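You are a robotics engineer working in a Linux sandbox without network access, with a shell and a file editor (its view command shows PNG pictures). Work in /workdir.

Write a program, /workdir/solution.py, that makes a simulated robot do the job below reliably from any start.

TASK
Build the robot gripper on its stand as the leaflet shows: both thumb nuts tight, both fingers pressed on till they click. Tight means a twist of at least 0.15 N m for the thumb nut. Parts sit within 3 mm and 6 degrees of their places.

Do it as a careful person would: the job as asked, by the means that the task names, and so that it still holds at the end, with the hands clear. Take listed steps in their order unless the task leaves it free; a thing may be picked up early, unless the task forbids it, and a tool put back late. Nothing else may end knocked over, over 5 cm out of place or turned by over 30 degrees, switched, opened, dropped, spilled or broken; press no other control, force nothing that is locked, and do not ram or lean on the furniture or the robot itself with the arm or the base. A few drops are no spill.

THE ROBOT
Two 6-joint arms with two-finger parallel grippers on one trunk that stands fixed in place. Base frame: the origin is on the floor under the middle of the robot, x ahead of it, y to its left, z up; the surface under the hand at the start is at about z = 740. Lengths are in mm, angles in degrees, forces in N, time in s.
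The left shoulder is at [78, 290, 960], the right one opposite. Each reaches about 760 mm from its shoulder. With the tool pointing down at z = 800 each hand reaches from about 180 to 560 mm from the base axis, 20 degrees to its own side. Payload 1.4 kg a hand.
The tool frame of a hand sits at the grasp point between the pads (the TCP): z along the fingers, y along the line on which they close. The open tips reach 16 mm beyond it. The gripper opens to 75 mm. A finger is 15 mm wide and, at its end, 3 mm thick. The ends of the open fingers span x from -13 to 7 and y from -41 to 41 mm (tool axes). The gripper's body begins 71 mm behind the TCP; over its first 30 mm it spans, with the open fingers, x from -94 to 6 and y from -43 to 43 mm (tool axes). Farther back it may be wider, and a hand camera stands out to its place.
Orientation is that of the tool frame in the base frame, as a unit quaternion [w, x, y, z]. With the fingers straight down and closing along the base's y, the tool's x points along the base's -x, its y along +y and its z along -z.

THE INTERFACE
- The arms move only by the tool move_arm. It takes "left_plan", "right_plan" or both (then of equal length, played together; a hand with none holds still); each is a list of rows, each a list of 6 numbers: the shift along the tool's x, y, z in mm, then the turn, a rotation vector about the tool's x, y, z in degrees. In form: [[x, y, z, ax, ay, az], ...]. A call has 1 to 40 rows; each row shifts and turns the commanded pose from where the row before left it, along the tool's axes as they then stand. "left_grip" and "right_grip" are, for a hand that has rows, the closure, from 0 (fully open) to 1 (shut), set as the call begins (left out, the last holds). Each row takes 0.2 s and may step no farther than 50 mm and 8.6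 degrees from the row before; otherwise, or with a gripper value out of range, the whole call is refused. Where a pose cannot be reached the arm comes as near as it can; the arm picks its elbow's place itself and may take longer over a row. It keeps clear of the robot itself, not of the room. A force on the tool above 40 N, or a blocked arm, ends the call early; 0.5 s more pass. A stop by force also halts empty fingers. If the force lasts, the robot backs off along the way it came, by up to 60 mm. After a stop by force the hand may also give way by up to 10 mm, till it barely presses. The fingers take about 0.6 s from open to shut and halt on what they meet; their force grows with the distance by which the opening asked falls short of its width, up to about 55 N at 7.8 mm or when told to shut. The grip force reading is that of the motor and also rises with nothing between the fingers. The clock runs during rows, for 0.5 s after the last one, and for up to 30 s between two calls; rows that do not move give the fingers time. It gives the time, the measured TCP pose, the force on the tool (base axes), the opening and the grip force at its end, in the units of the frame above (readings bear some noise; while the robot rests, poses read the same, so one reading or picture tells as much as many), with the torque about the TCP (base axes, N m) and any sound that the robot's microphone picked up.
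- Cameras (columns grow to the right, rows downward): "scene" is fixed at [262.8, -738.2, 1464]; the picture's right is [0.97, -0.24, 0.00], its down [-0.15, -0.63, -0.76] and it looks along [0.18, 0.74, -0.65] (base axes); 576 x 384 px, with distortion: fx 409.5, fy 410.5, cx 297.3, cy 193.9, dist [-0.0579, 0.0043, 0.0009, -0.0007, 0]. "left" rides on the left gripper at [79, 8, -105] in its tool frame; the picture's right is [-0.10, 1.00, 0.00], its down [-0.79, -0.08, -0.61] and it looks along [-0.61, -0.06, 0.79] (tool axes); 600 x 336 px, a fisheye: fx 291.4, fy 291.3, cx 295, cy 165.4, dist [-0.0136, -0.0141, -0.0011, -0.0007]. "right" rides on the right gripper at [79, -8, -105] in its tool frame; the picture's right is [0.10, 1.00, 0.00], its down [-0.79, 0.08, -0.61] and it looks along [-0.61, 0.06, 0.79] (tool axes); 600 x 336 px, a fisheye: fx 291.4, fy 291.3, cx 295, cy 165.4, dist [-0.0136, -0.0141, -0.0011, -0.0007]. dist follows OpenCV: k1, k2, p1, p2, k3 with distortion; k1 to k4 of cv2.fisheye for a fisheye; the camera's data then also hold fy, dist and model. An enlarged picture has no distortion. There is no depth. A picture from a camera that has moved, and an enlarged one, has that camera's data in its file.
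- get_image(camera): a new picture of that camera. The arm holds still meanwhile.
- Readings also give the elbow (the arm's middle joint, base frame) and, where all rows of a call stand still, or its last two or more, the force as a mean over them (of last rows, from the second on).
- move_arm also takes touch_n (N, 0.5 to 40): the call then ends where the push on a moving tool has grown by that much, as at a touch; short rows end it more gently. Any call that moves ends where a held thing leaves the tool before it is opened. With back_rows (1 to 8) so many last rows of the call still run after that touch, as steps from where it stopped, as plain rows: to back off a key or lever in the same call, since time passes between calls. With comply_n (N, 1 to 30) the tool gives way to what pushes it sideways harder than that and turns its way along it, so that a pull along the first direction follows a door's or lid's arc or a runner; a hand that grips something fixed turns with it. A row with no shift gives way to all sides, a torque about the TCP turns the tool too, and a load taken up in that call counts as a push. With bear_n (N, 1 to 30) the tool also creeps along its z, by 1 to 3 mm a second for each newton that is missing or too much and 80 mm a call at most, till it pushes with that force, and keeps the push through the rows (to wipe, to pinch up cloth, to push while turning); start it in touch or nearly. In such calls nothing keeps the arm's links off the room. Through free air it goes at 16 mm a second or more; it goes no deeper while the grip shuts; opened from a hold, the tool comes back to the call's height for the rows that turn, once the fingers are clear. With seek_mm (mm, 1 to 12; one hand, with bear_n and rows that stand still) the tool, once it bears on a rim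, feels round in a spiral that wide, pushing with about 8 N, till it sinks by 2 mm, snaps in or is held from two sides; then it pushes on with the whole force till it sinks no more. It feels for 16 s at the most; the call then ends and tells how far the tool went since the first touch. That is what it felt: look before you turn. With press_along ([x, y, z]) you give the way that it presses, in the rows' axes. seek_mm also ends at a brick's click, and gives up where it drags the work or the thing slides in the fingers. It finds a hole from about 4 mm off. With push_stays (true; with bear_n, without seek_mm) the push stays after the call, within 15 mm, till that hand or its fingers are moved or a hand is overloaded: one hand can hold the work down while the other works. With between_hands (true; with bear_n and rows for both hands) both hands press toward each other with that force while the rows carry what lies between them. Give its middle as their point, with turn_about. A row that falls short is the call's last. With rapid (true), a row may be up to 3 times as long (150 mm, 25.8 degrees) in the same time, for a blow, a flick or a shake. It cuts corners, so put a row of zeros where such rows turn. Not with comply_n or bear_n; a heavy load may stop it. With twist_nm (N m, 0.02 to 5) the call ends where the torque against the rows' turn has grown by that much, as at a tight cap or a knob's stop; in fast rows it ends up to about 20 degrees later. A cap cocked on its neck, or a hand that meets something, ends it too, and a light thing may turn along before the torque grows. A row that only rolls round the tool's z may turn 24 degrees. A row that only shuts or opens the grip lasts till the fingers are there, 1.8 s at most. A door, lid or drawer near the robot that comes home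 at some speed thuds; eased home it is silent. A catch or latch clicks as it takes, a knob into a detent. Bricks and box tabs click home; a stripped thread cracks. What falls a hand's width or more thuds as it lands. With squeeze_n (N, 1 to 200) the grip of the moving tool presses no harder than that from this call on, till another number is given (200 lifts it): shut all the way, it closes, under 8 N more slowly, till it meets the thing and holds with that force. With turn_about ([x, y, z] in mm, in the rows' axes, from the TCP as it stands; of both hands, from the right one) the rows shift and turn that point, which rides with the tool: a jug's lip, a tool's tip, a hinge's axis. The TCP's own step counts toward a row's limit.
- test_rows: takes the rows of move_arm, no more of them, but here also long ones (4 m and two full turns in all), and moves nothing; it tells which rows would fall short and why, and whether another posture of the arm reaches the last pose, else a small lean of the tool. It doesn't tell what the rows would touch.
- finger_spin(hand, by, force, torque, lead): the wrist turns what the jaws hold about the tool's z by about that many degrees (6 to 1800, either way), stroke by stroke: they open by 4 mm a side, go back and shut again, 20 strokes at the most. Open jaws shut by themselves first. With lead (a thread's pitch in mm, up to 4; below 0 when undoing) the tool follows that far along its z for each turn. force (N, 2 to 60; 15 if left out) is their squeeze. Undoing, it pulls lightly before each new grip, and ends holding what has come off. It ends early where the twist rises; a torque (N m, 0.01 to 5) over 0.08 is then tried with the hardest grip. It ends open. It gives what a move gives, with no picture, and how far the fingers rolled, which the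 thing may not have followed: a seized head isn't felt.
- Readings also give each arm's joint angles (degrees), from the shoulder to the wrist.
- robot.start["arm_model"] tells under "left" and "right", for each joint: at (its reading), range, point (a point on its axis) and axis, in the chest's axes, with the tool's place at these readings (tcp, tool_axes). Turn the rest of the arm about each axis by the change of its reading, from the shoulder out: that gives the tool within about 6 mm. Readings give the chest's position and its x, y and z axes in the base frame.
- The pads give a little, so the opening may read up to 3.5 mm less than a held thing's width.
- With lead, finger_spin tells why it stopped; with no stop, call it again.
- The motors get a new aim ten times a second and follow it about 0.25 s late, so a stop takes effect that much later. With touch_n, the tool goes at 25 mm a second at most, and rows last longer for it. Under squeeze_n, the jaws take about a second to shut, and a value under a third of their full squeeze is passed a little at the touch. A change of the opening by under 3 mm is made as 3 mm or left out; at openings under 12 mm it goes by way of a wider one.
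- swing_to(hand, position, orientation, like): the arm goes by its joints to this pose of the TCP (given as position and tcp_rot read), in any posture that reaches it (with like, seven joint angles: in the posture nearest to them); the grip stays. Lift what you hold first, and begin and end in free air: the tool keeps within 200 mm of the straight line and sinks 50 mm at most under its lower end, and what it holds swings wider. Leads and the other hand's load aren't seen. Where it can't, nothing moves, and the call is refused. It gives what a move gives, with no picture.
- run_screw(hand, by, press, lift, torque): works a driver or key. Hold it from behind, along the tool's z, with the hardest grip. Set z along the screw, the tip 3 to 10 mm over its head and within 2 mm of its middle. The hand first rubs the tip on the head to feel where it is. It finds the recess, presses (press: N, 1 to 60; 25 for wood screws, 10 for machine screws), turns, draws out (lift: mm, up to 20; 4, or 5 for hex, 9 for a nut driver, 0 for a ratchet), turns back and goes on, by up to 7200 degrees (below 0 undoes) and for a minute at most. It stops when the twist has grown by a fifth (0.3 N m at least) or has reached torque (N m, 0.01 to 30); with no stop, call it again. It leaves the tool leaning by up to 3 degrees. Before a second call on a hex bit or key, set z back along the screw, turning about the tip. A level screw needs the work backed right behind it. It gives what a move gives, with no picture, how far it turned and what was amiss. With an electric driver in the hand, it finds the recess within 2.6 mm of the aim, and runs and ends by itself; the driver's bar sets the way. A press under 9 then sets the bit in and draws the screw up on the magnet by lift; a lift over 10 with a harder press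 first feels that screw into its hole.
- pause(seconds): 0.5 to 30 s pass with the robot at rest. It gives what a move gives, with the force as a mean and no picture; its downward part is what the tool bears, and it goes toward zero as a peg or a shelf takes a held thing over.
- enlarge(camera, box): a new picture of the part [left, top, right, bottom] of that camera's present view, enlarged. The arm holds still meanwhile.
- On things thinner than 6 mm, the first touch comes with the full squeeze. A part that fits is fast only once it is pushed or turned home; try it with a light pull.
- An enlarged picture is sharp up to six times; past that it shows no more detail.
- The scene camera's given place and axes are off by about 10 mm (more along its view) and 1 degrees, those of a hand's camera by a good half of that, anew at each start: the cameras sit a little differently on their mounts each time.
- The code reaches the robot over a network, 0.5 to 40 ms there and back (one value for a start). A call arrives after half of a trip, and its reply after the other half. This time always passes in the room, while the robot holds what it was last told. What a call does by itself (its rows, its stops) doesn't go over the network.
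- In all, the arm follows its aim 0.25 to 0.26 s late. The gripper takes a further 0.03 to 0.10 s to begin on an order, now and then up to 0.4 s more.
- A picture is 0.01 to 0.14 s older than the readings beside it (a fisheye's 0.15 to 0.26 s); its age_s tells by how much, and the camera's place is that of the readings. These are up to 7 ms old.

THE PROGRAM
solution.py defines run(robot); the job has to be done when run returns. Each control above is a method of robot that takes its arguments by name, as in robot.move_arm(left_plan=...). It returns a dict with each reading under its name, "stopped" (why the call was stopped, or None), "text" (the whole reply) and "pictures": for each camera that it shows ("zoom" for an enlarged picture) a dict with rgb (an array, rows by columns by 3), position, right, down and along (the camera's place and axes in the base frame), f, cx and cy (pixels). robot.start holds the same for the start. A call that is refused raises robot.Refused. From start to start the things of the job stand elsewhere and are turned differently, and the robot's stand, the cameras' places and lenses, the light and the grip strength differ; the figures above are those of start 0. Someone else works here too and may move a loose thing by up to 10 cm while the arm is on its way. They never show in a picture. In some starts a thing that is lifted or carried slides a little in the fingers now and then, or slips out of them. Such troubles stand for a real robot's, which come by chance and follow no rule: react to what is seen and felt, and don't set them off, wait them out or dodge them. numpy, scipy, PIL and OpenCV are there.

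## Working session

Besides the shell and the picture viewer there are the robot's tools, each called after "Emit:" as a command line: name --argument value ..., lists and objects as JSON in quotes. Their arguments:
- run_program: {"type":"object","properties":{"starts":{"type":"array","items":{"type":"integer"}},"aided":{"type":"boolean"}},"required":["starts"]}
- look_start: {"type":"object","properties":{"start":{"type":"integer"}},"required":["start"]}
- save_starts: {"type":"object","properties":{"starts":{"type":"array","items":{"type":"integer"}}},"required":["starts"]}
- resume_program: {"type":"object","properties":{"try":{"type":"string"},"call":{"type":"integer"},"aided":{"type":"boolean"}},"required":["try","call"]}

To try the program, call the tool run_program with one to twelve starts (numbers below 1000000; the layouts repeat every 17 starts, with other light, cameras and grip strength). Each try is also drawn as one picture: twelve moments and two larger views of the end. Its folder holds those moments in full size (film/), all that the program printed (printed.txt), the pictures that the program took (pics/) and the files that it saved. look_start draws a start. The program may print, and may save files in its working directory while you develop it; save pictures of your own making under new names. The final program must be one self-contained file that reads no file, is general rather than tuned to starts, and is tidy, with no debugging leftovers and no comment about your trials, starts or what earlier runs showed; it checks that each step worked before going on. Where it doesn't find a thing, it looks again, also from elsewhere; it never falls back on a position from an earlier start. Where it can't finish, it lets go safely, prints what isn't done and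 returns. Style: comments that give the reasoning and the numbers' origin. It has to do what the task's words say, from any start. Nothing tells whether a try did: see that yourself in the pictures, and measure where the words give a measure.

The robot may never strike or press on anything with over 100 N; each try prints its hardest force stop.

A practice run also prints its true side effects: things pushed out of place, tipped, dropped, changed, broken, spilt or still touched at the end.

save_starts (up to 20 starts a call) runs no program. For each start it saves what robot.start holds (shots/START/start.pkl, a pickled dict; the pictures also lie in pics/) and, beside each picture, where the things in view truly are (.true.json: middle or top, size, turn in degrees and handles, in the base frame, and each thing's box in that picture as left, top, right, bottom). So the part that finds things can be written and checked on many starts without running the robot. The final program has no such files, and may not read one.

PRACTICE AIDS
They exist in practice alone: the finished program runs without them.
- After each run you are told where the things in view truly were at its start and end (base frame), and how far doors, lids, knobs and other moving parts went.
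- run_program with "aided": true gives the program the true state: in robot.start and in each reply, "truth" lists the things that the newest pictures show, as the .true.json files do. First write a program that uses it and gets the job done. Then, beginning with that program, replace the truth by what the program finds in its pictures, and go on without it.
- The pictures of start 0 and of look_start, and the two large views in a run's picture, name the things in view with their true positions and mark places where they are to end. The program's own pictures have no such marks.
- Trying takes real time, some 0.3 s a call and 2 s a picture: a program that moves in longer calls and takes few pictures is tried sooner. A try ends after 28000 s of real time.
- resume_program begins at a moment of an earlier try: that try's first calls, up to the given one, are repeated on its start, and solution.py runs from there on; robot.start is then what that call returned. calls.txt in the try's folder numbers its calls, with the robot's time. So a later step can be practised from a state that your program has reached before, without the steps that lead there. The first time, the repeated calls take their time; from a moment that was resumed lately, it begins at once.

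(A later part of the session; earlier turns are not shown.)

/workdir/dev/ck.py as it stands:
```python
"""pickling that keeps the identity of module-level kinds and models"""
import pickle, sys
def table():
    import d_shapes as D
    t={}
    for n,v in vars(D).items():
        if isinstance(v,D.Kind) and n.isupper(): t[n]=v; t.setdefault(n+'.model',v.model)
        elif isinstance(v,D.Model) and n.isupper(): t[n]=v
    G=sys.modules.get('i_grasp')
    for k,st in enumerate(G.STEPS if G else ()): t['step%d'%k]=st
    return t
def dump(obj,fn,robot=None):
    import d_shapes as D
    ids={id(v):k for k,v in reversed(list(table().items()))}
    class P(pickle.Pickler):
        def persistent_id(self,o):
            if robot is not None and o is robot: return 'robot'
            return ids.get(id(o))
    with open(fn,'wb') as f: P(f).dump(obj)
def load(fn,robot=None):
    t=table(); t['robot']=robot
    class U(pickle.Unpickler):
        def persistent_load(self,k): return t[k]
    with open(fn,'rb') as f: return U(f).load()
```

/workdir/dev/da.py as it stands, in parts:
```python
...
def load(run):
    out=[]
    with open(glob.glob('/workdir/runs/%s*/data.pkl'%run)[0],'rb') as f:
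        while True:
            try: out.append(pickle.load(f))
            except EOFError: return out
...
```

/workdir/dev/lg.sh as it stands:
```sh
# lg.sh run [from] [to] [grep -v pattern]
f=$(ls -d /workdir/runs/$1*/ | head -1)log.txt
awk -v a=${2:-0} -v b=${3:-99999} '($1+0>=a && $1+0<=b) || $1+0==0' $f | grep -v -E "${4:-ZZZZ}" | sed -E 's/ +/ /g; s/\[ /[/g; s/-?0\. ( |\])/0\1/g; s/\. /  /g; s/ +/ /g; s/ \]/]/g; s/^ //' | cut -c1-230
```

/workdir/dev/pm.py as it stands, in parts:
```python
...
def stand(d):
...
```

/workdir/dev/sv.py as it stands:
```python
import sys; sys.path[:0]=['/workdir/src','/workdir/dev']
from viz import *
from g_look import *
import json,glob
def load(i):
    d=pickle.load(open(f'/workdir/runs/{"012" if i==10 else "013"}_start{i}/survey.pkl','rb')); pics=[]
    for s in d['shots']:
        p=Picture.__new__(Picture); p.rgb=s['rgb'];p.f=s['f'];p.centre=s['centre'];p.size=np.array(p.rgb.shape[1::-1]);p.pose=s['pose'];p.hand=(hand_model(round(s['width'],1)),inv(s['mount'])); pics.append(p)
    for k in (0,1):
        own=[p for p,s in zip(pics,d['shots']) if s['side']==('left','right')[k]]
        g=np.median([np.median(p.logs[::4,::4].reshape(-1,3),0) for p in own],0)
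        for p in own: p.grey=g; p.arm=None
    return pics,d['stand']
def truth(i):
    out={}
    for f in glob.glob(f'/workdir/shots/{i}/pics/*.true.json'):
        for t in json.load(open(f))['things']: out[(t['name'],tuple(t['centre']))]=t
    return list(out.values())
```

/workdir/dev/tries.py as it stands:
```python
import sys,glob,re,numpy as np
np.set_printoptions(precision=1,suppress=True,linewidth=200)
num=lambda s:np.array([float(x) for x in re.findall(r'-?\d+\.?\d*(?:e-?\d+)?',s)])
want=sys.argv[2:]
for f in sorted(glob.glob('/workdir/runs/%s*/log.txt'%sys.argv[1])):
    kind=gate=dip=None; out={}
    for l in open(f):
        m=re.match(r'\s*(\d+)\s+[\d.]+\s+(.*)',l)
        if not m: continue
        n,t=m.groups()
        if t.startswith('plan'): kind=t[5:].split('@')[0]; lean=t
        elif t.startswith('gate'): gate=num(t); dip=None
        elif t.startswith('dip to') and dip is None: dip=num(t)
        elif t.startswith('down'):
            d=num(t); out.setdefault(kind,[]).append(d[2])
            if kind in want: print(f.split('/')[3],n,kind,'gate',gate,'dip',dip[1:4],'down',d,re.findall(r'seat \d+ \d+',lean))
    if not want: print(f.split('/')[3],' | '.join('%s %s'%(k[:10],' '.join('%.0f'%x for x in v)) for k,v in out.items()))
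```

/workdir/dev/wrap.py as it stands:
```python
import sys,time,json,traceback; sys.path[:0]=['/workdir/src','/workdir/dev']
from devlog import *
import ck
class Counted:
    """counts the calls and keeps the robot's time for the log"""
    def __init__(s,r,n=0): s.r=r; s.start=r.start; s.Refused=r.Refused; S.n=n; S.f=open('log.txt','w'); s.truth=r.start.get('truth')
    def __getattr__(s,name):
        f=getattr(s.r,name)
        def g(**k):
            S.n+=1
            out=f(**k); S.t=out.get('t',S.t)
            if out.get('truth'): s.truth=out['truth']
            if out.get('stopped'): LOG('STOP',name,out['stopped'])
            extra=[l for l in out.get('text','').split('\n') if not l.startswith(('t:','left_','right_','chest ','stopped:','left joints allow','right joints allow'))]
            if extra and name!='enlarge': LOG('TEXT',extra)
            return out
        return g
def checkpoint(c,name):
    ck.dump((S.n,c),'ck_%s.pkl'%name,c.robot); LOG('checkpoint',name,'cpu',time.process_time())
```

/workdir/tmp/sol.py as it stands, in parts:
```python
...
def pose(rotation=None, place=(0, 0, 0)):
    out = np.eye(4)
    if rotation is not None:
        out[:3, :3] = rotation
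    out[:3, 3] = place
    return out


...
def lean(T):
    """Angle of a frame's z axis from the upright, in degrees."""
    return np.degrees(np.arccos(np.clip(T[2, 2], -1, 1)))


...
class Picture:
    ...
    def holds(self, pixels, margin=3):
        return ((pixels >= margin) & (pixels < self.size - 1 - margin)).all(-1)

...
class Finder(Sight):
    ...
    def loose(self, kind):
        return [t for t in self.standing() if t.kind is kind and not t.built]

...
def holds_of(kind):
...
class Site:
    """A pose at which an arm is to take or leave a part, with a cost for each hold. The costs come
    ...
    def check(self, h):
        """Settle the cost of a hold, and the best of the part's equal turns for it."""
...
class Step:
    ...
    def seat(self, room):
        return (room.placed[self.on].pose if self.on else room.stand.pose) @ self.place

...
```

```bash
cd /workdir; for s in 114 116 118 120 123 124; do echo == $s; grep -E 'FINAL|HALT|Trace|pushed' runs/050_start$s/log.txt | sed -E 's/(FINAL . \[[^]]*\]).*/\1/; s/ +/ /g' | cut -c1-120 | tr '\n' ';'; echo; done; python dev/tries.py 050
```

```text
== 114
1052 1482.1 FINAL 0 [2.01 4.06];1057 1487.6 FINAL 0 [2.28 3.94];1060 1490.1 FINAL 0 [2.04 4.02];1065 1497.8 pushed 2.20 1.80 1.62 22.30;1070 1501.7 FINAL 0 [0.12 0.8 ];1076 1509.5 FINAL 1 [0.88 5.05];1081 1515.4 FINAL 1 [0.6 4.91];1084 1517.9 FINAL 1 [0.94 5.04];1089 1525.4 pushed 2.20 1.80 3.18 22.70;1094 1529.3 FINAL 1 [-0.07 1.84];1100 1537.2 FINAL 0 [ 0.36 -0.81];
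== 116
 127 198.7 HALT the capacitor is not where it was;1201 1622.9 FINAL 0 [-3.21 4.06];1206 1630.3 FINAL 0 [-2.8 4.08];1209 1633.0 FINAL 0 [-2.96 4.29];1216 1643.1 pushed 2.20 1.80 1.96 22.50;1221 1647.2 FINAL 0 [0.89 1.46];1227 1655.3 FINAL 1 [0.63 0.4 ];
== 118
 75 143.1 HALT the motor is not where it was;1000 1309.4 FINAL 0 [ 0.6 -0.33];1005 1315.0 FINAL 1 [-0.71 5.78];1011 1327.4 FINAL 1 [-0.84 5.31];1014 1330.0 FINAL 1 [-0.83 5.3 ];1019 1337.3 pushed 2.20 1.80 3.19 22.40;1024 1341.2 FINAL 1 [-1.74 2.06];1031 1350.9 pushed 3.69 1.80 3.09 22.40;1036 1355.0 FINAL 1 [-1.53 3. ];1043 1365.0 pushed 4.00 1.80 0.23 22.80;1048 1369.0 FINAL 1 [-1.23 0.09];1054 1377.7 FINAL 0 [ 0.42 -0.2 ];
== 120
 71 136.5 HALT the motor is not where it was; 83 160.4 HALT the right arm met something on its way; 84 161.2 HALT the motor slipped from the jaws; 239 343.8 HALT the left arm met something on its way; 240 344.5 HALT the shell slipped from the jaws; 938 1289.3 FINAL 0 [1.12 4.24]; 943 1295.5 FINAL 0 [1.37 4.67]; 946 1298.2 FINAL 0 [0.89 4.66]; 951 1305.7 pushed 2.20 1.80 2.11 22.70; 956 1309.7 FINAL 0 [2.21 2.5 ]; 963 1319.5 pushed 3.05 1.80 2.27 22.70; 968 1323.5 FINAL 0 [-1.59 2.49]; 975 1333.4 pushed 3.99 1.80 2.55 22.70; 980 1337.6 FINAL 0 [-1.53 2.78]; 987 1347.5 pushed 4.00 1.80 3.27 22.50; 992 1351.5 FINAL 0 [-2.24 2.82]; 999 1361.4 pushed 4.00 1.80 2.64 22.50;1004 1365.5 FINAL 0 [-0.91 2.86];1010 1374.2 FINAL 1 [-2.29 3.69];1015 1381.7 FINAL 1 [-2.21 3.5 ];1018 1384.3 FINAL 1 [-2.2 3.69];1025 1394.1 pushed 2.20 1.80 2.96 22.70;1030 1398.1 FINAL 1 [-0.38 1.08];1036 1407.1 FINAL 0 [-1.09 2.54];1041 1414.3 FINAL 0 [-1.01 1.78];1044 1416.9 FINAL 0 [-1.08 0.92];1050 1425.6 FINAL 1 [-0.09 1.51];
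== 123
 490 564.5 HALT the capacitor won't go in;1354 1687.8 FINAL 0 [1.06 3.6 ];1359 1694.5 FINAL 0 [1.36 3.43];1362 1697.1 FINAL 0 [1.22 3.64];1369 1707.2 pushed 2.20 1.80 2.56 22.40;1374 1711.3 FINAL 0 [0.33 2.01];1379 1719.0 pushed 3.31 1.80 1.35 22.40;1384 1723.5 FINAL 0 [0.47 1.57];1391 1736.1 FINAL 1 [-2.19 1.17];1397 1748.0 FINAL 1 [-2.22 0.91];1400 1750.5 FINAL 1 [-2.24 1. ];1406 1759.1 pushed 2.20 1.80 1.96 22.40;1411 1763.1 FINAL 1 [-2.22 1.55];1418 1773.0 pushed 2.96 1.80 1.35 22.70;1423 1777.0 FINAL 1 [-1.19 1.18];1429 1783.9 FINAL 0 [0.7 1.97];1434 1793.1 FINAL 0 [0.82 1.8 ];1437 1795.7 FINAL 0 [0.26 1.87];1444 1807.9 FINAL 1 [-1.24 0.8 ];
== 124
 497 616.8 HALT the left hand has landed on something; 979 1281.1 FINAL 0 [-0.89 -0.27]; 984 1286.6 FINAL 1 [-1.23 5.71]; 989 1294.5 FINAL 1 [-0.85 5.35]; 992 1297.1 FINAL 1 [-1.21 5.32]; 999 1307.3 pushed 2.20 1.80 3.07 22.40;1004 1311.2 FINAL 1 [0.75 0.91];1010 1320.4 FINAL 0 [-0.98 -0.64];
050_start114 motor -0 | capacitor 9 1 | driver boa -1 | shell 1 | deck 0 | pinion 0 | rack 0 0 | cover 5 | thumb nut 0 -0 | finger 1 0 | finger pad 4 9 | mast -0 | camera 1
050_start116 motor -1 | capacitor 2 | driver boa 0 | shell 0 | deck 0 | pinion -0 | rack 0 0 | cover 23 10 | thumb nut 8 9 9 9 0 0 | finger 1 1 | finger pad 21 21 20 3 7 | mast 14 -0 | camera 0
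050_start118 motor -0 | capacitor 4 6 -1 | driver boa 0 | shell 1 | deck 1 | pinion 0 | rack 0 0 | cover 0 | thumb nut 0 -0 | finger 1 1 | finger pad 10 6 | mast -0 | camera 2
050_start119 motor -0 | capacitor -1 | driver boa -0 | shell 1 | deck 1 | pinion 0 | rack 0 0
050_start120 motor -1 | capacitor 6 -2 | driver boa -0 | shell 1 | deck 0 | pinion 0 | rack 0 0 | cover 6 | thumb nut 7 0 -0 | finger 1 1 | finger pad 6 3 | mast 0 | camera 2
050_start123 motor -1 | capacitor 8 8 8 8 8 8 8 -0 | driver boa -0 | shell 0 | deck 0 | pinion 0 | rack 0 0 | cover 9 | thumb nut 0 0 | finger 1 1 | finger pad 8 9 | mast 1 | camera 9 1
050_start124 motor 7 1 | capacitor 0 | driver boa -1 | shell 1 | deck 1 | pinion 0 | rack 0 0 | cover 7 | thumb nut 0 0 | finger 1 1 | finger pad 1 4 | mast 0 | camera -0
050_start126 motor -0 | capacitor 9 1 | driver boa 1 | shell 0 | deck 1 | pinion 0 | rack 0
```

```bash
cd /workdir; sh dev/lg.sh 050_start119 375 431 'nudge|gate|observe|blob' | tail -42; sh dev/lg.sh 050_start126 340 431 'nudge|gate|observe|blob' | tail -42; cat dev/plantest.py
```

```text
395 499.4 sink to -0.40 [-0.73 -1.43 1.26 -0.57 -0.04 0.02] [10.9 -7 0.8]
396 500.3 sink to -2.00 [-1.02 -1.15 -0.54 -0.18 -0.01 -0.24] [-9 8.1 -1.6]
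398 500.3 down [-0.2 -0.34 0.21 0.05 -0.73 -0.06]
403 504.4 guesses [0.54]
403 504.4 SEATED rack [-0.23 -0.22 0.13 0.24 0.24 -0.14] 0.54
403 504.4 checkpoint 8 cpu 75.02
403 504.4 plan cover@[625, -336, 761]/0.91 13.88 [[r [625 -336.] 56 41 8.36 skew 12.81] [r seat 56 40 3.97]]
406 511.6 locate 0 [292] 0.83 [-0.18 -0.28 0.43 0.11 0.25 -0.11]
408 513.7 locate 0 [262] 0.83 [-0.56 0.06 -0.35 0.02 0.33 0.06]
408 513.7 at grip [2.01 -7.93 7.79 1.45 0.13 -0.87]
410 515.0 locate 0 [298] 0.87 [0.74 -0.04 -0.36 -0.07 0.23 0]
410 515.0 at grip [1.74 0.94 -0.67 -0.05 -0.08 -0.31]
411 517.1 STOP move_arm stopped in row 2 (right hand): the held thing left the tool; the commanded pose is now the measured one
411 517.1 TEXT [stopped in row 2 (right hand): the held thing left the tool; the commanded pose is now the measured one]
411 517.1 shut 28.20 56.00 0.00
412 518.4 HALT the right hand missed the cover
414 521.1 plan cover@[625, -336, 761]/0.91 16.48 [[r [625 -336.] 56 41 10.96 skew 12.81] [r seat 56 40 3.97]]
417 523.4 locate 0 [31] 0.20 [1.41 -0.51 0.19 -0.47 0.67 0.53]
419 525.5 locate 0 [27] 0.21 [-0.49 -0.8 0.9 0.21 -0.1 -0.1]
419 525.5 at grip [0.56 -4.21 4.26 0.74 -0.02 -0.9]
421 526.8 locate 0 [19] 0.19 [0.56 -1.78 4.86 -0.1 0.4 -0.08]
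421 526.8 HALT the cover is not where it was
423 529.7 review []
425 532.0 review [cover@[658, -335, 743]/0.45]
427 534.4 review []
429 536.8 review [cover@[657, -344, 743]/0.31]
431 539.0 review [cover@[657, -338, 743]/0.60]
431 539.0 Traceback (most recent call last):
File "/workdir/dev/devrun.py", line 35, in run
c.bring(step.kind,step)
~~~~~~~^^^^^^^^^^^^^^^^
File "/workdir/src/l_main.py", line 94, in bring
if self.leg(thing, step):
~~~~~~~~^^^^^^^^^^^^^
File "/workdir/src/l_main.py", line 55, in leg
h, site = self.plan(thing, step)
~~~~~~~~~^^^^^^^^^^^^^
File "/workdir/src/i_grasp.py", line 202, in plan
raise Stuck("no grip brings the %s to its place" % thing.kind.name)
i_grasp.Stuck: no grip brings the cover to its place

431 539.0 checkpoint fail cpu 78.83
359 458.2 sink to -1.30 [-0.02 0.11 1.1 -0.37 0.09 0] [7.3 -6.3 -0.7]
360 459.1 sink to -2.00 [-0.03 0.92 -0.71 -0 0.01 0] [-8.8 6.9 1.4]
362 459.1 down [0.33 0.96 0.07 -0.21 -0.26 0]
367 463.2 guesses [0.73]
367 463.2 SEATED pinion [0.12 0.82 0.12 0.02 0.14 0] 0.73
367 463.2 checkpoint 6 cpu 70.72
367 463.2 plan rack@[408, 241, 757]/0.88 6.08 [[r [408 241.] 8 50 1.82] [r seat 8 50 3.26]]
371 472.9 locate 0 [181 53] 0.74 [0.65 1.44 -0.1 -0.08 -0.07 -0.12]
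373 475.0 locate 0 [319] 0.64 [-0.57 -1.52 -0.28 0 -0.04 0.07]
373 475.0 at grip [2.95 1.31 1.82 -0.22 0.51 0.25]
375 476.3 locate 0 [343] 0.67 [1.89 -0.49 0.47 -0.51 -0.58 0.92]
375 476.3 at grip [-2.46 -1.98 -3.12 0.12 0.1 -0.52]
377 477.5 locate 0 [321] 0.64 [-0.45 1.24 -0.13 0.05 -0.39 -0.96]
377 477.5 at grip [-2.09 -1.86 -1.07 0.74 -0.04 0.33]
378 480.2 shut 7.50 8.00 40.40
380 481.9 in hand 0.72 [0.73 -1.14 -0.71 -1.8 1.11 1.58] 7.50 
380 481.9 plan rack@[408, 240, 757]/0.88 4.33 [[r seat 8 51 4.33]]
380 481.9 watcher False 3134 200 592.88 0.03 -0.60
382 491.2 watcher True 3120 200 301.26 0.00 -0.10
384 492.0 in hand 0.68 [2.37 -0.22 2.06 0.05 -2.37 0.53] 7.50 
412 519.7 dip to 5.10 [-0.39 -2.22 6.8 -0.88 -1.61 -0.68] [-3.7 -0.3 0.5]
413 520.9 sink to -0.40 [-0.79 -1.12 0.24 -0.42 -0.37 -0.08] [-10.7 -0.1 -1.6]
414 521.8 sink to -2.00 [-0.79 -1 0.2 -0.37 -0.36 -0.07] [-10.6 -0.6 -0.2]
416 521.8 down [-0.81 -0.34 0.06 0.12 -1.49 -0.14]
421 526.1 guesses [0.60]
421 526.1 SEATED rack [-0.94 -0.37 0.08 0.03 -0.25 0.05] 0.60
421 526.1 checkpoint 7 cpu 76.07
421 526.1 Traceback (most recent call last):
File "/workdir/dev/devrun.py", line 35, in run
c.bring(step.kind,step)
~~~~~~~^^^^^^^^^^^^^^^^
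File "/workdir/src/l_main.py", line 94, in bring
if self.leg(thing, step):
~~~~~~~~^^^^^^^^^^^^^
File "/workdir/src/l_main.py", line 55, in leg
h, site = self.plan(thing, step)
~~~~~~~~~^^^^^^^^^^^^^
File "/workdir/src/i_grasp.py", line 202, in plan
raise Stuck("no grip brings the %s to its place" % thing.kind.name)
i_grasp.Stuck: no grip brings the rack to its place

421 526.1 checkpoint fail cpu 76.44
from sv import *
from i_grasp import *
import ck,time,devlog,io
def load_c(d):
    n,c=ck.load(d+'/ck_found.pkl'); c.__class__=Planner; c.placed={}; c.shunned=[]; c.fresh_grip=False; c.front=0.
    for a in c.arms: a.snapped=False
    for t in c.things[1:]:
        rests=[shift(0,0,18)] if t.kind is COVER else [shift(0,0,5.7)] if t.kind in (BOARD,MAST) else t.kind.rests if t.kind else [np.eye(4)]
        r=max(rests,key=lambda r:r[2,:3]@t.pose[2,:3]); W=pose(rot_z(heading(t.pose@inv(r))))@r
        t.pose=shift(*(t.middle()-apply(W,t.model.middle))[:2],c.table)@W
    c.front=min(c.inland(apply(t.pose, t.model.corners)).min() for t in c.things)
    return c
if __name__=='__main__':
  for d in sys.argv[1:]:
    c=load_c(d); t0=time.time(); w=c.walled_in(); print(d,c.stand.pose[:2,3].round(),'walled',w,round(time.time()-t0,1))
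    for step in [None]*len(w)+STEPS:
        t0=time.time(); t=c.loose(step.kind)[0] if step else w.pop(); devlog.S.f=io.StringIO()
        try: c.plan(t,step); h,b=devlog.S.path[-1]; l=devlog.S.f.getvalue()[17:-1]
        except Halt as e: print('  FAIL',t); l=''
        if l and (float(l.split('/')[1].split()[1])>11 or not step): print('  ',l,round(time.time()-t0,1),flush=True)
        if step: t.pose=step.seat(c); t.built=True; c.placed[step]=t
        elif l: t.pose=b.choice(h)[0]
```

```bash
cd /workdir; cat src/h_find.py
```

```text
from g_look import *


# ----------------------------------------------------------------------------------------------
# Finding the parts: blobs that nothing known accounts for are tried against the kit's shapes.
# ----------------------------------------------------------------------------------------------

EASEL_MODEL = Model([EASEL])
# Right shapes score about 0.45 to 0.9 and wrong ones up to 0.55: a middling score needs a second view.
LIKELY, SURE = 0.36, 0.62


def disc(radius):
    return cv2.getStructuringElement(cv2.MORPH_ELLIPSE, (2 * int(radius) + 1,) * 2)


def silhouette(picture, solids, grow=0):
    """The pixels that (model, pose in the camera) pairs cover, grown by so many pixels."""
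    mask = np.zeros(picture.rgb.shape[:2], np.uint8)
    for model, T in solids:
        for piece in model.pieces:
            seen = apply(T, piece.corners)
            if seen[:, 2].max() > 20:
                seen[:, 2] = np.maximum(seen[:, 2], 20)
                cv2.fillConvexPoly(mask, cv2.convexHull(picture.pixels(seen).round().astype(np.int32)), 1)
    return cv2.dilate(mask, disc(grow)) > 0


def settle(picture, model, W, hiders, spread, reaches=(9, 5, 3)):
    """Fit a model that stands near W (base frame); spread is about its middle, in base axes."""
    middle, back = apply(W, model.middle), inv(picture.pose)
    moved = lambda v: about(middle, v) @ W
    result = fit([(picture, model, hiders)], lambda v: [back @ moved(v)], spread, reaches=reaches)
    return moved(result.values), result


def likeness(picture, model, T, hiders):
    """The share of a model's visible pixels that have the tint they should, and the share that is visible."""
    corners = picture.pixels(apply(T, model.corners))
    pixels = np.stack(np.meshgrid(*np.linspace(corners.min(0), corners.max(0), 26).T), -1).reshape(-1, 2)
    back = inv(T)
    depth, piece = model.hit(back[:3, 3], picture.rays(pixels) @ back[:3, :3].T)
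    pixels, depth, piece = pixels[piece >= 0], depth[piece >= 0], piece[piece >= 0]
    seen = picture.holds(pixels)
    for other, where in hiders:
        back = inv(where)
        seen &= other.hit(back[:3, 3], picture.rays(pixels) @ back[:3, :3].T)[0] > depth
    if not seen.any():
        return 0.0, 0.0
    right = [max(picture.tints[model.pieces[k].tint][v, u], 0.7 * picture.tints["glare"][v, u])
             for (u, v), k in zip(pixels[seen].astype(int), piece[seen])]
    return float(np.mean(right)), float(seen.mean())


def judge(picture, model, T, hiders, result):
    """For a fitted pose: its evidence, by which it compares with other poses of the same part, and its
    likelihood. A fifth of the edge points meet an edge by chance."""
    tinted = likeness(picture, model, T, hiders)[0]
    return result.counts[0] * (result.share - 0.2) * tinted, result.share * tinted


class Finder(Sight):
    def __init__(self, robot):
        super().__init__(robot)
        self.easel = None
        self.front = 0.0  # up to this y in the stand's frame there is surely table

    def inland(self, points):
        """How far points lie behind the table's near edge, at the least."""
        return apply(inv(self.stand.pose), points)[:, 1] - self.front

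    def missing(self):
        return [kind for kind in KINDS if sum(t.kind is kind for t in self.things) < kind.count]

    def loose(self, kind):
        return [t for t in self.standing() if t.kind is kind and not t.built]

    def hiders(self, picture, skip=()):
        """All that is known to stand in a picture, the hands' loads included."""
        back = inv(picture.pose)
        solids = [picture.hand] + [(t.model, back @ t.pose) for t in self.standing(skip)]
        solids += [(a.held[0].model, back @ a.tool() @ a.held[1]) for a in self.arms if a.held and a.held[0] not in skip]
        solids += [(hand_model(round(a.width, 1)), back @ a.tool()) for a in self.arms if a is not picture.arm]
        cone = np.arctan(norm(picture.size / 2 + np.abs(picture.centre - picture.size / 2)) / picture.f)
        middles = [(apply(T, model.middle), model.radius) for model, T in solids]
        return [solid for solid, (m, r) in zip(solids, middles)
                if norm(m) < r or np.arccos(m[2] / norm(m)) - np.arcsin(r / norm(m)) < cone]

    # The leaflet -----------------------------------------------------------------------------

    def set_easel(self, T, spare=0.0):
        """Keep clear of the easel, of spare mm to both its sides, and of the room's wall behind it."""
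        wide = EASEL.corners + np.sign(EASEL.corners) * [spare, 0, 0]
        self.walls[1:] = [Hull(apply(T, wide)), Hull(apply(T, block(900, (200, 300), (0, 600)).corners))]

    def find_easel(self, pictures):
        """The card has a white margin; beside it and before it lies the darker table."""
        across, up = np.linspace(-205, 205, 30), np.linspace(8, 110, 8)
        inside = np.vstack([np.c_[across, np.full(30, 2.0), np.full(30, 6.5)]]
                           + [np.c_[np.full(8, x), up / 2, 3 + up * 0.866] for x in (-206, 206)])
        outside = np.vstack([inside[:30] * [1, 0, 0] - [0, 5, 0], inside[30:] * [216 / 206, 1, 1]])
        grid = np.stack(np.meshgrid(np.arange(-120, 121, 5), np.arange(110, 260, 4), np.arange(-9, 9.1, 1.2)), -1).reshape(-1, 3)
        places = self.stand.pose @ poses(spin(2, grid[:, 2]), grid * [1, 1, 0])
        score = np.zeros(len(grid))
        for picture in pictures:
            T = inv(picture.pose) @ places
            white = np.where(silhouette(picture, self.hiders(picture), 4), 0, picture.tints["white"] - 0.5)
            for points, sign in ((inside, 1), (outside, -1)):
                seen = np.swapaxes(T[:, :3, :3] @ points.T + T[:, :3, 3:], 1, 2)
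                score += sign * sample(white.astype(np.float32), picture.pixels(seen)).sum(1)
        if score.max() < 12:
            return False
        self.easel = places[score.argmax()]
        self.set_easel(self.easel, 5)
        return True

    # Loose things ----------------------------------------------------------------------------

    def table_in(self, picture):
        """The pixels that show the table top: the hull of its grey, less the easel."""
        cells = np.stack(np.meshgrid(*(np.arange(0, n, 4) for n in picture.size)), -1)
        u, v, _ = np.moveaxis(apply(inv(self.stand.pose), on_plane(picture, cells, self.table)), -1, 0)
        grey = picture.tints["table"][::4, ::4] & (np.abs(u) < 700) & (v > -330) & (v < 420)
        grey = cv2.erode(grey.astype(np.uint8), disc(2))
        mask = np.zeros(picture.rgb.shape[:2], np.uint8)
        if grey.any():
            hand = silhouette(picture, [picture.hand])[::4, ::4] & (cv2.dilate(grey, disc(40)) > 0)
            cv2.fillConvexPoly(mask, cv2.convexHull(cells[(grey > 0) | hand].astype(np.int32)), 1)
        if self.easel is not None:
            mask[silhouette(picture, [(EASEL_MODEL, inv(picture.pose) @ self.easel)], 8)] = 0
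        return cv2.erode(mask, disc(4)) > 0

    def blobs(self, picture, key, area):
        """Patches of a key tint, or of edges, that no known thing covers: (mask, middle) each, big ones first."""
        scale = picture.f / norm(on_plane(picture, picture.centre, self.table) - picture.pose[:3, 3])  # pixels a mm
        if key == "grey":
            dx, dy = picture.slopes
            mask = cv2.blur((dx * dx + dy * dy).sum(-1), (3, 3)) > 4.5 ** 2
        else:
            mask = cv2.morphologyEx(picture.tints[key].astype(np.uint8), cv2.MORPH_OPEN, disc(2)) > 0
        mask &= area & ~silhouette(picture, self.hiders(picture), 3.5 * scale)
        mask = cv2.morphologyEx(mask.astype(np.uint8), cv2.MORPH_CLOSE, disc(4 * scale))
        count, labels, boxes, _ = cv2.connectedComponentsWithStats(mask)
        return [(labels == k, boxes[k, :2] + boxes[k, 2:4] / 2, boxes[k, 2:4]) for k in 1 + np.argsort(-boxes[1:, 4])
                if boxes[k, 4] > 90 * scale ** 2 and boxes[k, 2:4].min() > 7 * scale]

    def lay(self, picture, model, W, pixel):
        """A pose over the table's origin, moved along the table until the model's middle lies at a pixel."""
        middle = apply(W, model.middle)
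        return shift(*(on_plane(picture, pixel, self.table + middle[2]) - middle)) @ W

    def match(self, picture, blob, kind, rests, hiders):
        """The best (score, likelihood, pose) of a kind for a blob, over its rests and headings."""
        mask, middle, size = blob
        model, back = kind.model, inv(picture.pose)
        radius = picture.f * model.radius / norm(on_plane(picture, middle, self.table) - picture.pose[:3, 3])
        if size.max() < (1.0 if kind.key == "grey" else 0.6) * radius:
            return 0.0, 0.0, None
        reach = min(0.35 * radius + 0.5 * abs(norm(size) - 2 * radius) + 6, 90)
        coarse = 3 if radius < 70 else 5
        slid = []
        for rest in rests:
            period = 360.0 if abs(rest[2, 2]) < 0.99 else kind.pattern if kind.period or kind.pattern < 360 else 1.0
            for angle in np.linspace(0, period, int(np.radians(period) * radius / (2.6 * coarse)) + 1, endpoint=False):
                W = pose(rot_z(angle)) @ rest
                T = back @ self.lay(picture, model, W, middle)
                change, score = best_shift(picture, [(model, T)], reach, coarse=coarse)
                slid.append((score, rest, self.lay(picture, model, W, picture.pixels(apply(change @ T, model.middle)))))
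        best = 0.0, 0.0, None
        for _, rest, W in sorted(slid, key=lambda s: -s[0])[:4]:
            W, result = settle(picture, model, W, hiders, [4, 4, 1.2, 0.6, 0.6, 6])
            tinted, visible = likeness(picture, model, back @ W, hiders)
            covered = (mask & silhouette(picture, [(model, back @ W)], 3 + 0.04 * radius)).sum() / mask.sum()
            likely = result.share * tinted * min(1.0, visible / 0.75) * min(1.0, covered / 0.8)
            if likely * (1 + covered) > best[0]:
                level = pose(rot_z(heading(W @ inv(rest)))) @ rest
                best = likely * (1 + covered), likely, self.lay(picture, model, level, picture.pixels(apply(back @ W, model.middle)))
        return best

    def recheck(self, picture, thing):
        """How well a picture bears out a thing within 6 mm of its known place, and its pose by that
        picture; None if the picture doesn't show that place well."""
        hiders, T = self.hiders(picture, [thing]), inv(picture.pose) @ thing.pose
        if not picture.holds(picture.pixels(apply(T, thing.model.corners)), 10).all():
            return None
        if likeness(picture, thing.model, T, hiders)[1] < 0.8:
            return None
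        middle = apply(T, thing.model.middle)
        change, _ = best_shift(picture, [(thing.model, T)], 6 * picture.f / middle[2], hiders)
        slid = on_plane(picture, picture.pixels(apply(change, middle)), thing.middle()[2]) - thing.middle()
        W, result = settle(picture, thing.model, shift(*slid) @ thing.pose, hiders, [3, 3, 0.8, 0.4, 0.4, 4])
        return result.share * likeness(picture, thing.model, inv(picture.pose) @ W, hiders)[0], W

    def review(self, picture, wanted, skip=()):
        """Bring the known things up to date with a picture. What was in doubt, or is not where it
        was, has to be found anew. Gives the places of the blobs that are left unexplained. wanted: kinds
        with the ways they may lie, or None for whatever is missing, any way up."""
        doubted = []
        for thing in self.standing(skip):
            if not thing.built and thing.model is not REST and thing is not self.stand:
                seen = self.recheck(picture, thing)
                if seen and (thing.likely < SURE and thing.model not in HOLDER_SET or seen[0] < 0.22):
                    doubted.append(thing)
                    doubted += [t for t in self.things if t.model is REST and norm(t.middle() - thing.middle()) < 25]
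                elif seen and seen[0] > LIKELY and thing.likely < SURE:
                    thing.likely = 1 - (1 - thing.likely) * (1 - seen[0])
        self.things = [t for t in self.things if t not in doubted]
        LOG('review', doubted)  # dev
        if not wanted:
            known = [t.model for t in self.things]
            wanted = [(kind, rests) for kind, rests in ANY_WAY
                      if all(known.count(model) < (member.count if member else 1) for member, model, _ in kind.members)]
        area, left = self.table_in(picture), []
        rim = ~cv2.erode((area & ~silhouette(picture, [picture.hand])).astype(np.uint8), disc(8), borderValue=0).astype(bool)
        for key in ("orange", "brass", "blue", "wood", "black", "green", "grey"):
            for blob in self.blobs(picture, key, area)[:8]:
                hiders = self.hiders(picture)
                if silhouette(picture, hiders)[blob[0]].mean() > 0.5:
                    continue
                found = [self.match(picture, blob, kind, rests, hiders) + (kind,) for kind, rests in wanted if kind.key == key]
                _, likely, W, kind = max(found, key=lambda f: f[0], default=(0, 0, None, None))
                LOG('  blob', key, on_plane(picture, blob[1], 750)[:2].round(), [(f[3].name, round(f[1], 2)) for f in found if f[1] > 0.2])  # dev
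                if likely > LIKELY and abs(W[1, 3]) < 660 and min(w.depth(W[None, :3, 3])[0] for w in self.walls) > 0:
                    # A blob that runs out of view may be a corner of something bigger.
                    self.enter(kind, W, likely * (0.85 if rim[blob[0]].any() else 1), doubted)
                elif not rim[blob[0]].any():
                    left.append(on_plane(picture, blob[1], self.table + 10))
        return left

    def enter(self, kind, W, likely, doubted):
        """Note a find, unless it overlaps something more likely. One too many of a kind puts the others in doubt."""
        for member, model, offset in kind.members:
            new = Thing(member, W @ offset, model, likely)
            for old in doubted:
                if old.model is model and norm(old.middle() - new.middle()) < 12:
                    new.likely = 1 - (1 - likely) * (1 - old.likely)
            clashes = [t for t in self.standing() if norm(t.middle() - new.middle()) < t.model.radius + model.radius
                       and (t.model is model or not any({t.model, model} <= s for s in (HOLDER_SET, REST_SET)))
                       and least_depth(bulk_of(t.model).depth, model, inv(t.pose) @ new.pose) < -2]
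            if all(t.likely < new.likely for t in clashes):
                self.things = [t for t in self.things if t not in clashes]
                alike = [t for t in self.standing() if t.model is model and not t.built]
                if sum(t.model is model for t in self.things) >= (member.count if member else 1):
                    for thing in alike if new.likely >= SURE else ():
                        thing.likely = min(thing.likely, 0.5)
                    new.likely = min(new.likely, 0.6)
                self.things.append(new)

    def scan(self, place, wanted, radius=150, turn_taken=0):
        """Look at a place on the table with the arm that has the easier way there, or on odd turns
        with the other one; gives what review() does."""
        arms = sorted((a for a in self.arms if not a.held), key=lambda a: norm(place - a.chain.foot))
        if turn_taken % 2 and norm(place - arms[-1].chain.foot) < 650:
            arms.reverse()
        distance = (330, 420) if radius > 100 else (220, 340)
        for arm in arms:
            picture = self.look_at(arm, place, radius, distance, (35, 60) if turn_taken else (45, 80))
            if picture:
                return self.review(picture, wanted)
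        return []

    def survey(self, places, wanted, needed=KINDS):
        """Look over places until nothing that is needed is missing, and again at all that is in doubt."""
        places, odd, looks = list(places), [], []
        looked = lambda place: sum(norm(place - p) < 35 for p in looks)
        for _ in range(90):
            lacking = any(kind in needed for kind in self.missing())
            doubts = [t.middle() for t in self.standing() if t.likely < SURE and t.kind and looked(t.middle()) < 3]
            odd = [p for p in odd if looked(p) < 2 and all(norm(t.middle() - p) > 0.8 * t.model.radius for t in self.things)]
            if lacking and places:
                odd += self.scan(places.pop(0), wanted)
            elif doubts or (lacking and odd):
                place = min(doubts or odd, key=lambda p: min(norm(p - a.tool()[:3, 3]) for a in self.arms))
                odd += self.scan(place, wanted, 100, looked(place))
                looks.append(place)
            else:
                break
        for kind in KINDS:
            alike = sorted((t for t in self.things if t.kind is kind), key=lambda t: -t.likely - t.built)
            self.things = [t for t in self.things if t not in alike[kind.count:]]
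        for thing in self.things:
            thing.likely = max(thing.likely, SURE)
        return not any(kind in needed for kind in self.missing())

    def tiles(self, offset=0.0):
        """Places about 190 mm apart that cover the table but for the leaflet, in the order of a sweep by each arm."""
        sweep = [(280, 100), (280, 310), (280, 520), (460, 520), (640, 500), (640, 300), (460, 310), (460, 100), (640, 95)]
        places = [np.array([x + offset, side * (y - offset), self.table]) for side in (1, -1) for x, y in sweep]
        return [p for p in places if self.walls[1].depth(p + [0, 0, 5]) > -20]

    def find_all(self):
        """Find the stand, the arms' errors, the leaflet's easel and the whole kit."""
        self.find_stand()
        self.set_easel(self.stand.pose @ shift(15, 135, 0), 90)  # wherever it may stand
        self.calibrate()
        for attempt in range(3):
            corners = [apply(self.stand.pose, [u, 190, 20]) for u in (-210, 210)]
            pictures = [self.look_at(arm, p, 170, (340, 450), (30, 55)) for arm, p in zip(self.arms, corners)]
            if self.find_easel([p for p in pictures if p]):
                break
        if not self.survey(self.tiles(), LAID_OUT):
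            self.survey(self.tiles(70), None)
        # The table's edge runs along the stand, and the whole kit is laid out behind it.
        self.front += min(self.inland(apply(t.pose, t.model.corners)).min() for t in self.things)
```

```bash
cd /workdir; cat dev/kv.py; python dev/kv.py 050_start119 406,408,410,417,419,421 cols=3 size=440; grep -h -A8 "plan cover" runs/0*_start{0,17,102}/log.txt 2>/dev/null | grep -E "plan cover|at grip|shut|in hand" | cut -c1-150 | head -30
```

```text
"""kv.py run pattern-or-numbers... [size=] [cols=] [raw] -> tmp/m.png of kept pictures with overlays"""
import sys; sys.path[:0]=['/workdir/src','/workdir/dev']
from viz import *
from i_grasp import *
import ck,glob,os
def loadk(f):
    d=ck.load(f); p=Picture.__new__(Picture); p.rgb=cv2.imdecode(d['jpg'],1)[...,::-1].copy(); p.f=d['f']; p.centre=d['centre']; p.size=np.array(p.rgb.shape[1::-1]); p.pose=d['pose']; p.grey=d['grey']
    p.hand=(hand_model(round(d['width'],1)),inv(d['mount'])); return p,d['solids']
if __name__=='__main__':
    o=dict(a.split('=') for a in sys.argv[2:] if '=' in a); run=glob.glob('/workdir/runs/'+sys.argv[1]+'*')[0]
    fs=sorted(glob.glob(run+'/k/*.pkl'),key=lambda f:int(os.path.basename(f).split('_')[1]))
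    sel=[]
    for a in sys.argv[2:]:
        if '=' in a: continue
        if a[0].isdigit():
            lo,hi=(a.split('-')*2)[:2]; sel+=[f for f in fs if int(lo)<=int(os.path.basename(f)[:4])<=int(hi)]
        else: sel+=[f for f in fs if a in os.path.basename(f)]
    size=int(o.get('size',400)); ims=[]
    for f in sel:
        p,solids=loadk(f); k=size/p.size.max()
        ims.append(overlay(p,[] if o.get('raw') else solids,k,gamma=1))
    mont(ims,int(o.get('cols',3)),labels=[os.path.basename(f)[:-4] for f in sel]); print(len(ims))
 583  677.4 plan cover@[625, -336, 761]/0.81 9.63 [[r [ 625. -336.] 56 47 4.76 skew 12.81] [r seat 56 50 4.87]]
 588  687.6  at grip [ 4.34 -6.12  5.76  1.14  0.04 -1.08]
 590  688.9  at grip [-0.4   6.16 -2.22 -0.4  -0.18  0.37]Traceback (most recent call last):
  File "/workdir/dev/kv.py", line 16, in <module>
    lo,hi=(a.split('-')*2)[:2]; sel+=[f for f in fs if int(lo)<=int(os.path.basename(f)[:4])<=int(hi)]
                                                       ~~~^^^^
ValueError: invalid literal for int() with base 10: '406,408,410,417,419,421'
```

View /workdir/tmp/m.png

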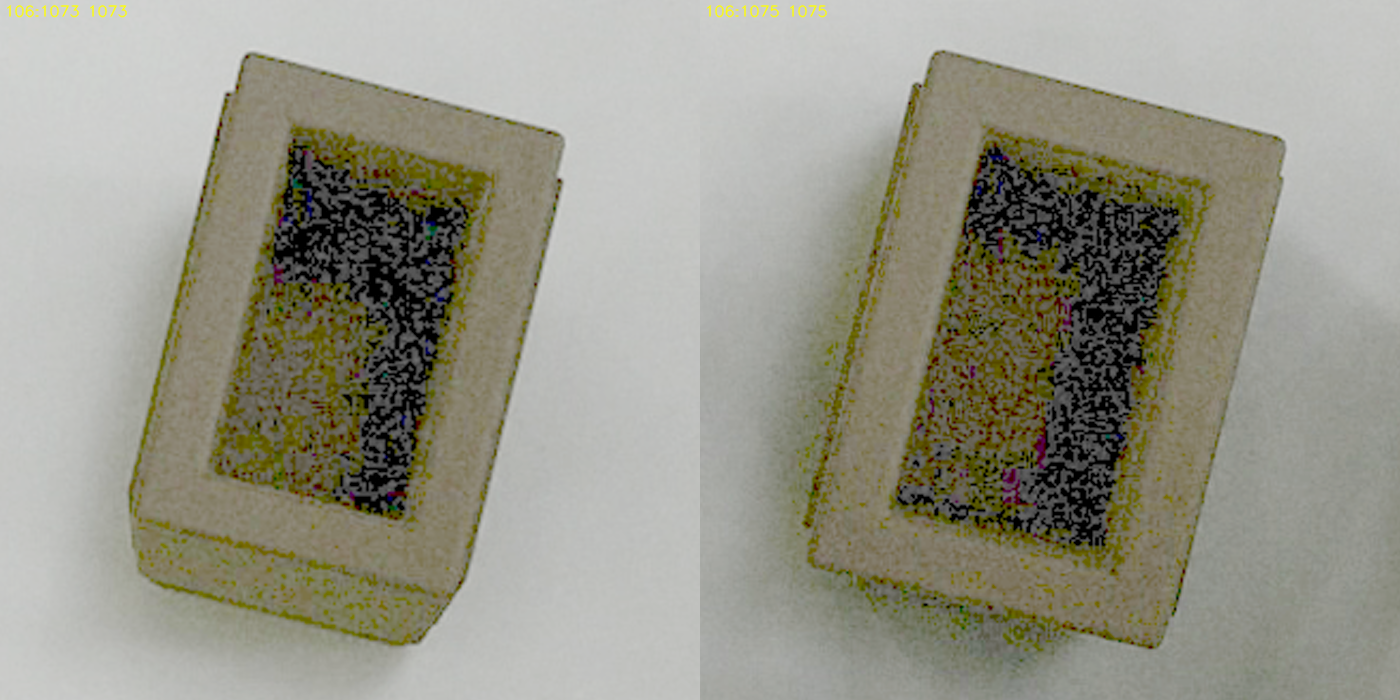

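```bash
cd /workdir; python dev/kv.py 050_start119 406-421 cols=3 size=400; sh dev/lg.sh 050_start119 404 412;  sh dev/lg.sh 044_start102 583 596 | head -20
```

```text
6
406 511.6 locate 0 [292] 0.83 [-0.18 -0.28 0.43 0.11 0.25 -0.11]
408 513.7 locate 0 [262] 0.83 [-0.56 0.06 -0.35 0.02 0.33 0.06]
408 513.7 at grip [2.01 -7.93 7.79 1.45 0.13 -0.87]
409 515.0 nudge [-0.42 0.6 0.43 0.43 0 -0.26] [-0.57 0.35 0.9 0.23 -0.12 -0.08]
410 515.0 locate 0 [298] 0.87 [0.74 -0.04 -0.36 -0.07 0.23 0]
410 515.0 at grip [1.74 0.94 -0.67 -0.05 -0.08 -0.31]
411 517.1 STOP move_arm stopped in row 2 (right hand): the held thing left the tool; the commanded pose is now the measured one
411 517.1 TEXT [stopped in row 2 (right hand): the held thing left the tool; the commanded pose is now the measured one]
411 517.1 shut 28.20 56.00 0.00
412 518.4 HALT the right hand missed the cover
File "/workdir/dev/devrun.py", line 35, in run
c.bring(step.kind,step)
~~~~~~~^^^^^^^^^^^^^^^^
File "/workdir/src/l_main.py", line 94, in bring
if self.leg(thing, step):
~~~~~~~~^^^^^^^^^^^^^
File "/workdir/src/l_main.py", line 55, in leg
h, site = self.plan(thing, step)
~~~~~~~~~^^^^^^^^^^^^^
File "/workdir/src/i_grasp.py", line 202, in plan
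raise Stuck("no grip brings the %s to its place" % thing.kind.name)
i_grasp.Stuck: no grip brings the cover to its place

583 677.4 observe [rack:433/0.66 stand:76/0.60 deck:373/0.75 pini:257/0.64 rack:276/0.72 stand:153/0.67 deck:430/0.69 shel:101/0.87 pini:109/0.53] [-0.6 -0.8 0.2 -0.2 0.2 -0.2]
583 677.4 guesses [0.57]
583 677.4 SEATED rack [0.07 1.11 0.18 -0.2 0.18 -0.3] 0.57
583 677.4 checkpoint 8 cpu 82.88
583 677.4 plan cover@[625, -336, 761]/0.81 9.63 [[r [625 -336.] 56 47 4.76 skew 12.81] [r seat 56 50 4.87]]
586 685.5 locate 0 [254] 0.86 [0.25 -0.67 0.81 -0.12 0.24 -0.12]
588 687.6 locate 0 [212] 0.84 [-0.07 0.31 -0.59 -0.28 0.3 0.04]
588 687.6 at grip [4.34 -6.12 5.76 1.14 0.04 -1.08]
589 688.9 nudge [-0.16 0.54 0.55 0 0 -0.36] [-0.27 -0.12 2.19 -0.17 -0.11 -0.3]
590 688.9 locate 0 [219] 0.84 [1.1 -0.6 0.5 -0.47 0.11 0.05]
590 688.9 at grip [-0.4 6.16 -2.22 -0.4 -0.18 0.37]
591 690.2 nudge [0.19 0 -0.38 -0.96 0 0] [0.11 -0.04 -0.17 -1.2 0.03 -0.04]
592 690.2 locate 0 [206] 0.80 [-0.82 0.37 -0.15 -0.43 0.19 -0.12]
592 690.2 at grip [-0.14 -0.26 -0.2 0.74 -0.06 -0.44]
593 692.7 shut 56.00 56.00 32.30
595 694.4 in hand 0.58 [-1.78 0.15 -0.01 14.06 0.41 -3.48] 56.00
File "/workdir/dev/devrun.py", line 33, in run
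c.bring(step.kind,step)
~~~~~~~^^^^^^^^^^^^^^^^
File "/workdir/src/l_main.py", line 101, in bring
```

View /workdir/tmp/m.png

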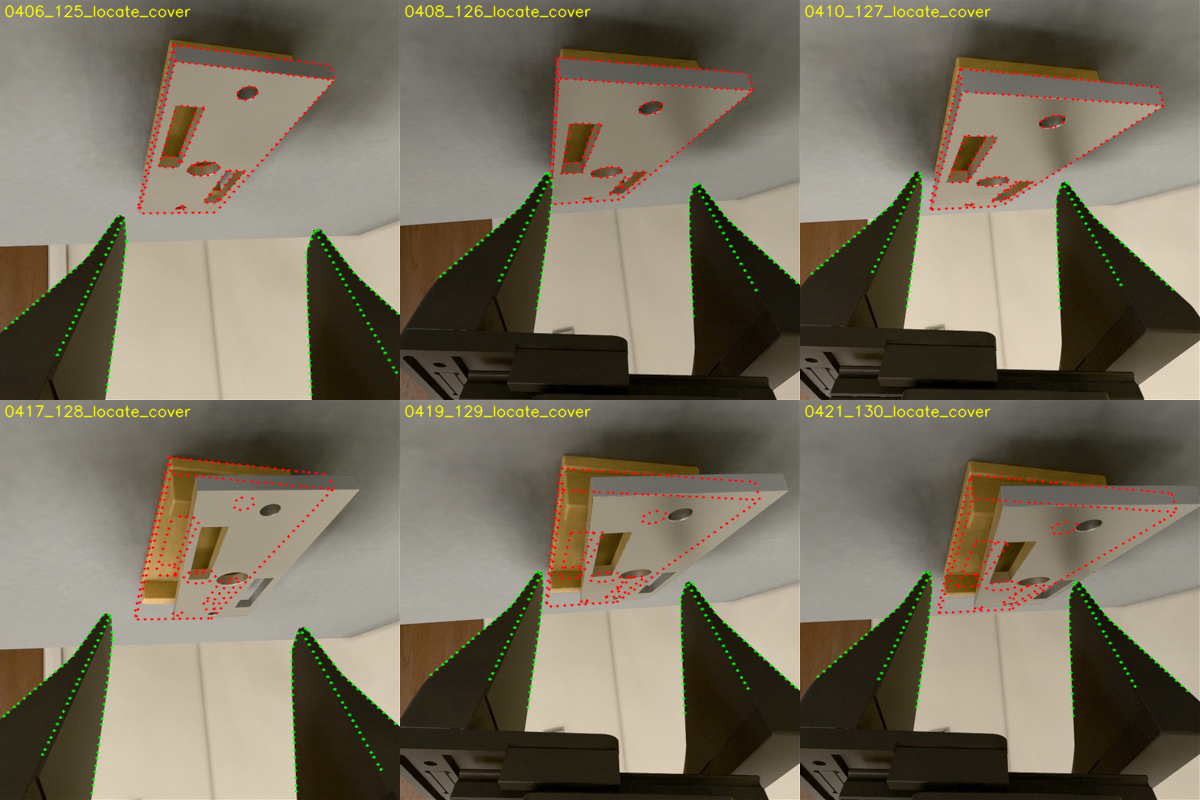

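```bash
cd /workdir; cat > dev/t126.py <<'EOF'
from wrap import *
from l_main import *
import io
n,c=ck.load('/workdir/runs/050_start126/ck_7.pkl'); c.__class__=Builder
step=STEPS[7]; t=c.loose(RACK)[0]; holds=holds_of(RACK); print(t, c.stand.pose[:3,3], step.seat(c)[:3,3], c.placed[STEPS[6]].pose[:3,3])
for arm in c.arms:
    print(arm.side, arm.errors[:6])
    for name,W,st in (('pick',t.pose,None),('seat',step.seat(c),step)):
        s=Site(c,arm,t,holds,W,0,st); ok=np.flatnonzero(np.isfinite(s.costs)); before=s.costs.copy()
        for h in ok: s.check(h)
        print(' ',name,len(ok),[(int(h),int(holds.widths[h]),round(180-lean(s.tools[0,h])),round(before[h],1),round(s.costs[h],1)) for h in ok][:40])
EOF
cd dev; python t126.py | sed 's/np.float64//g'; grep -h "plan rack" ../runs/04[45]*_start109/log.txt ../runs/0[0-3]*_start{7,24}/log.txt 2>/dev/null | cut -c1-200 | head
```

```text
rack@[978, 384, 757]/0.62 [565.05 -94.82 741.81] [ 582.21 -110.76  827.71] [546.34 -79.05 827.71]
left [-0.28  0.03 -0.44  2.2  -1.09  0.75]
  pick 0 []
  seat 10 [(17, 8, 80, (16.0), (inf)), (18, 8, 70, (14.0), (inf)), (40, 16, 80, (16.0), (inf)), (41, 16, 80, (16.0), (inf)), (42, 16, 70, (11.4), (inf)), (43, 16, 70, (11.4), (inf)), (44, 16, 60, (7.3), (inf)), (45, 16, 60, (6.8), (inf)), (112, 8, 80, (16.0), (26.7)), (113, 8, 70, (14.8), (15.2))]
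right [-0.    0.1  -0.5   0.35 -0.49  0.3 ]
  pick 0 []
  seat 18 [(2, 8, 80, (17.9), (inf)), (3, 8, 70, (12.2), (inf)), (4, 8, 60, (9.4), (inf)), (40, 16, 80, (16.8), (inf)), (41, 16, 80, (16.8), (inf)), (42, 16, 70, (12.2), (inf)), (43, 16, 70, (12.2), (inf)), (44, 16, 60, (7.6), (inf)), (45, 16, 60, (7.6), (inf)), (46, 16, 50, (3.2), (inf)), (47, 16, 40, (1.3), (3.3)), (48, 16, 30, (0.4), (1.7)), (93, 8, 80, (17.9), (inf)), (94, 8, 70, (12.3), (12.5)), (95, 8, 60, (10.5), (10.5)), (125, 8, 50, (4.3), (inf)), (126, 8, 50, (4.8), (inf)), (127, 8, 60, (2.4), (inf))]
```

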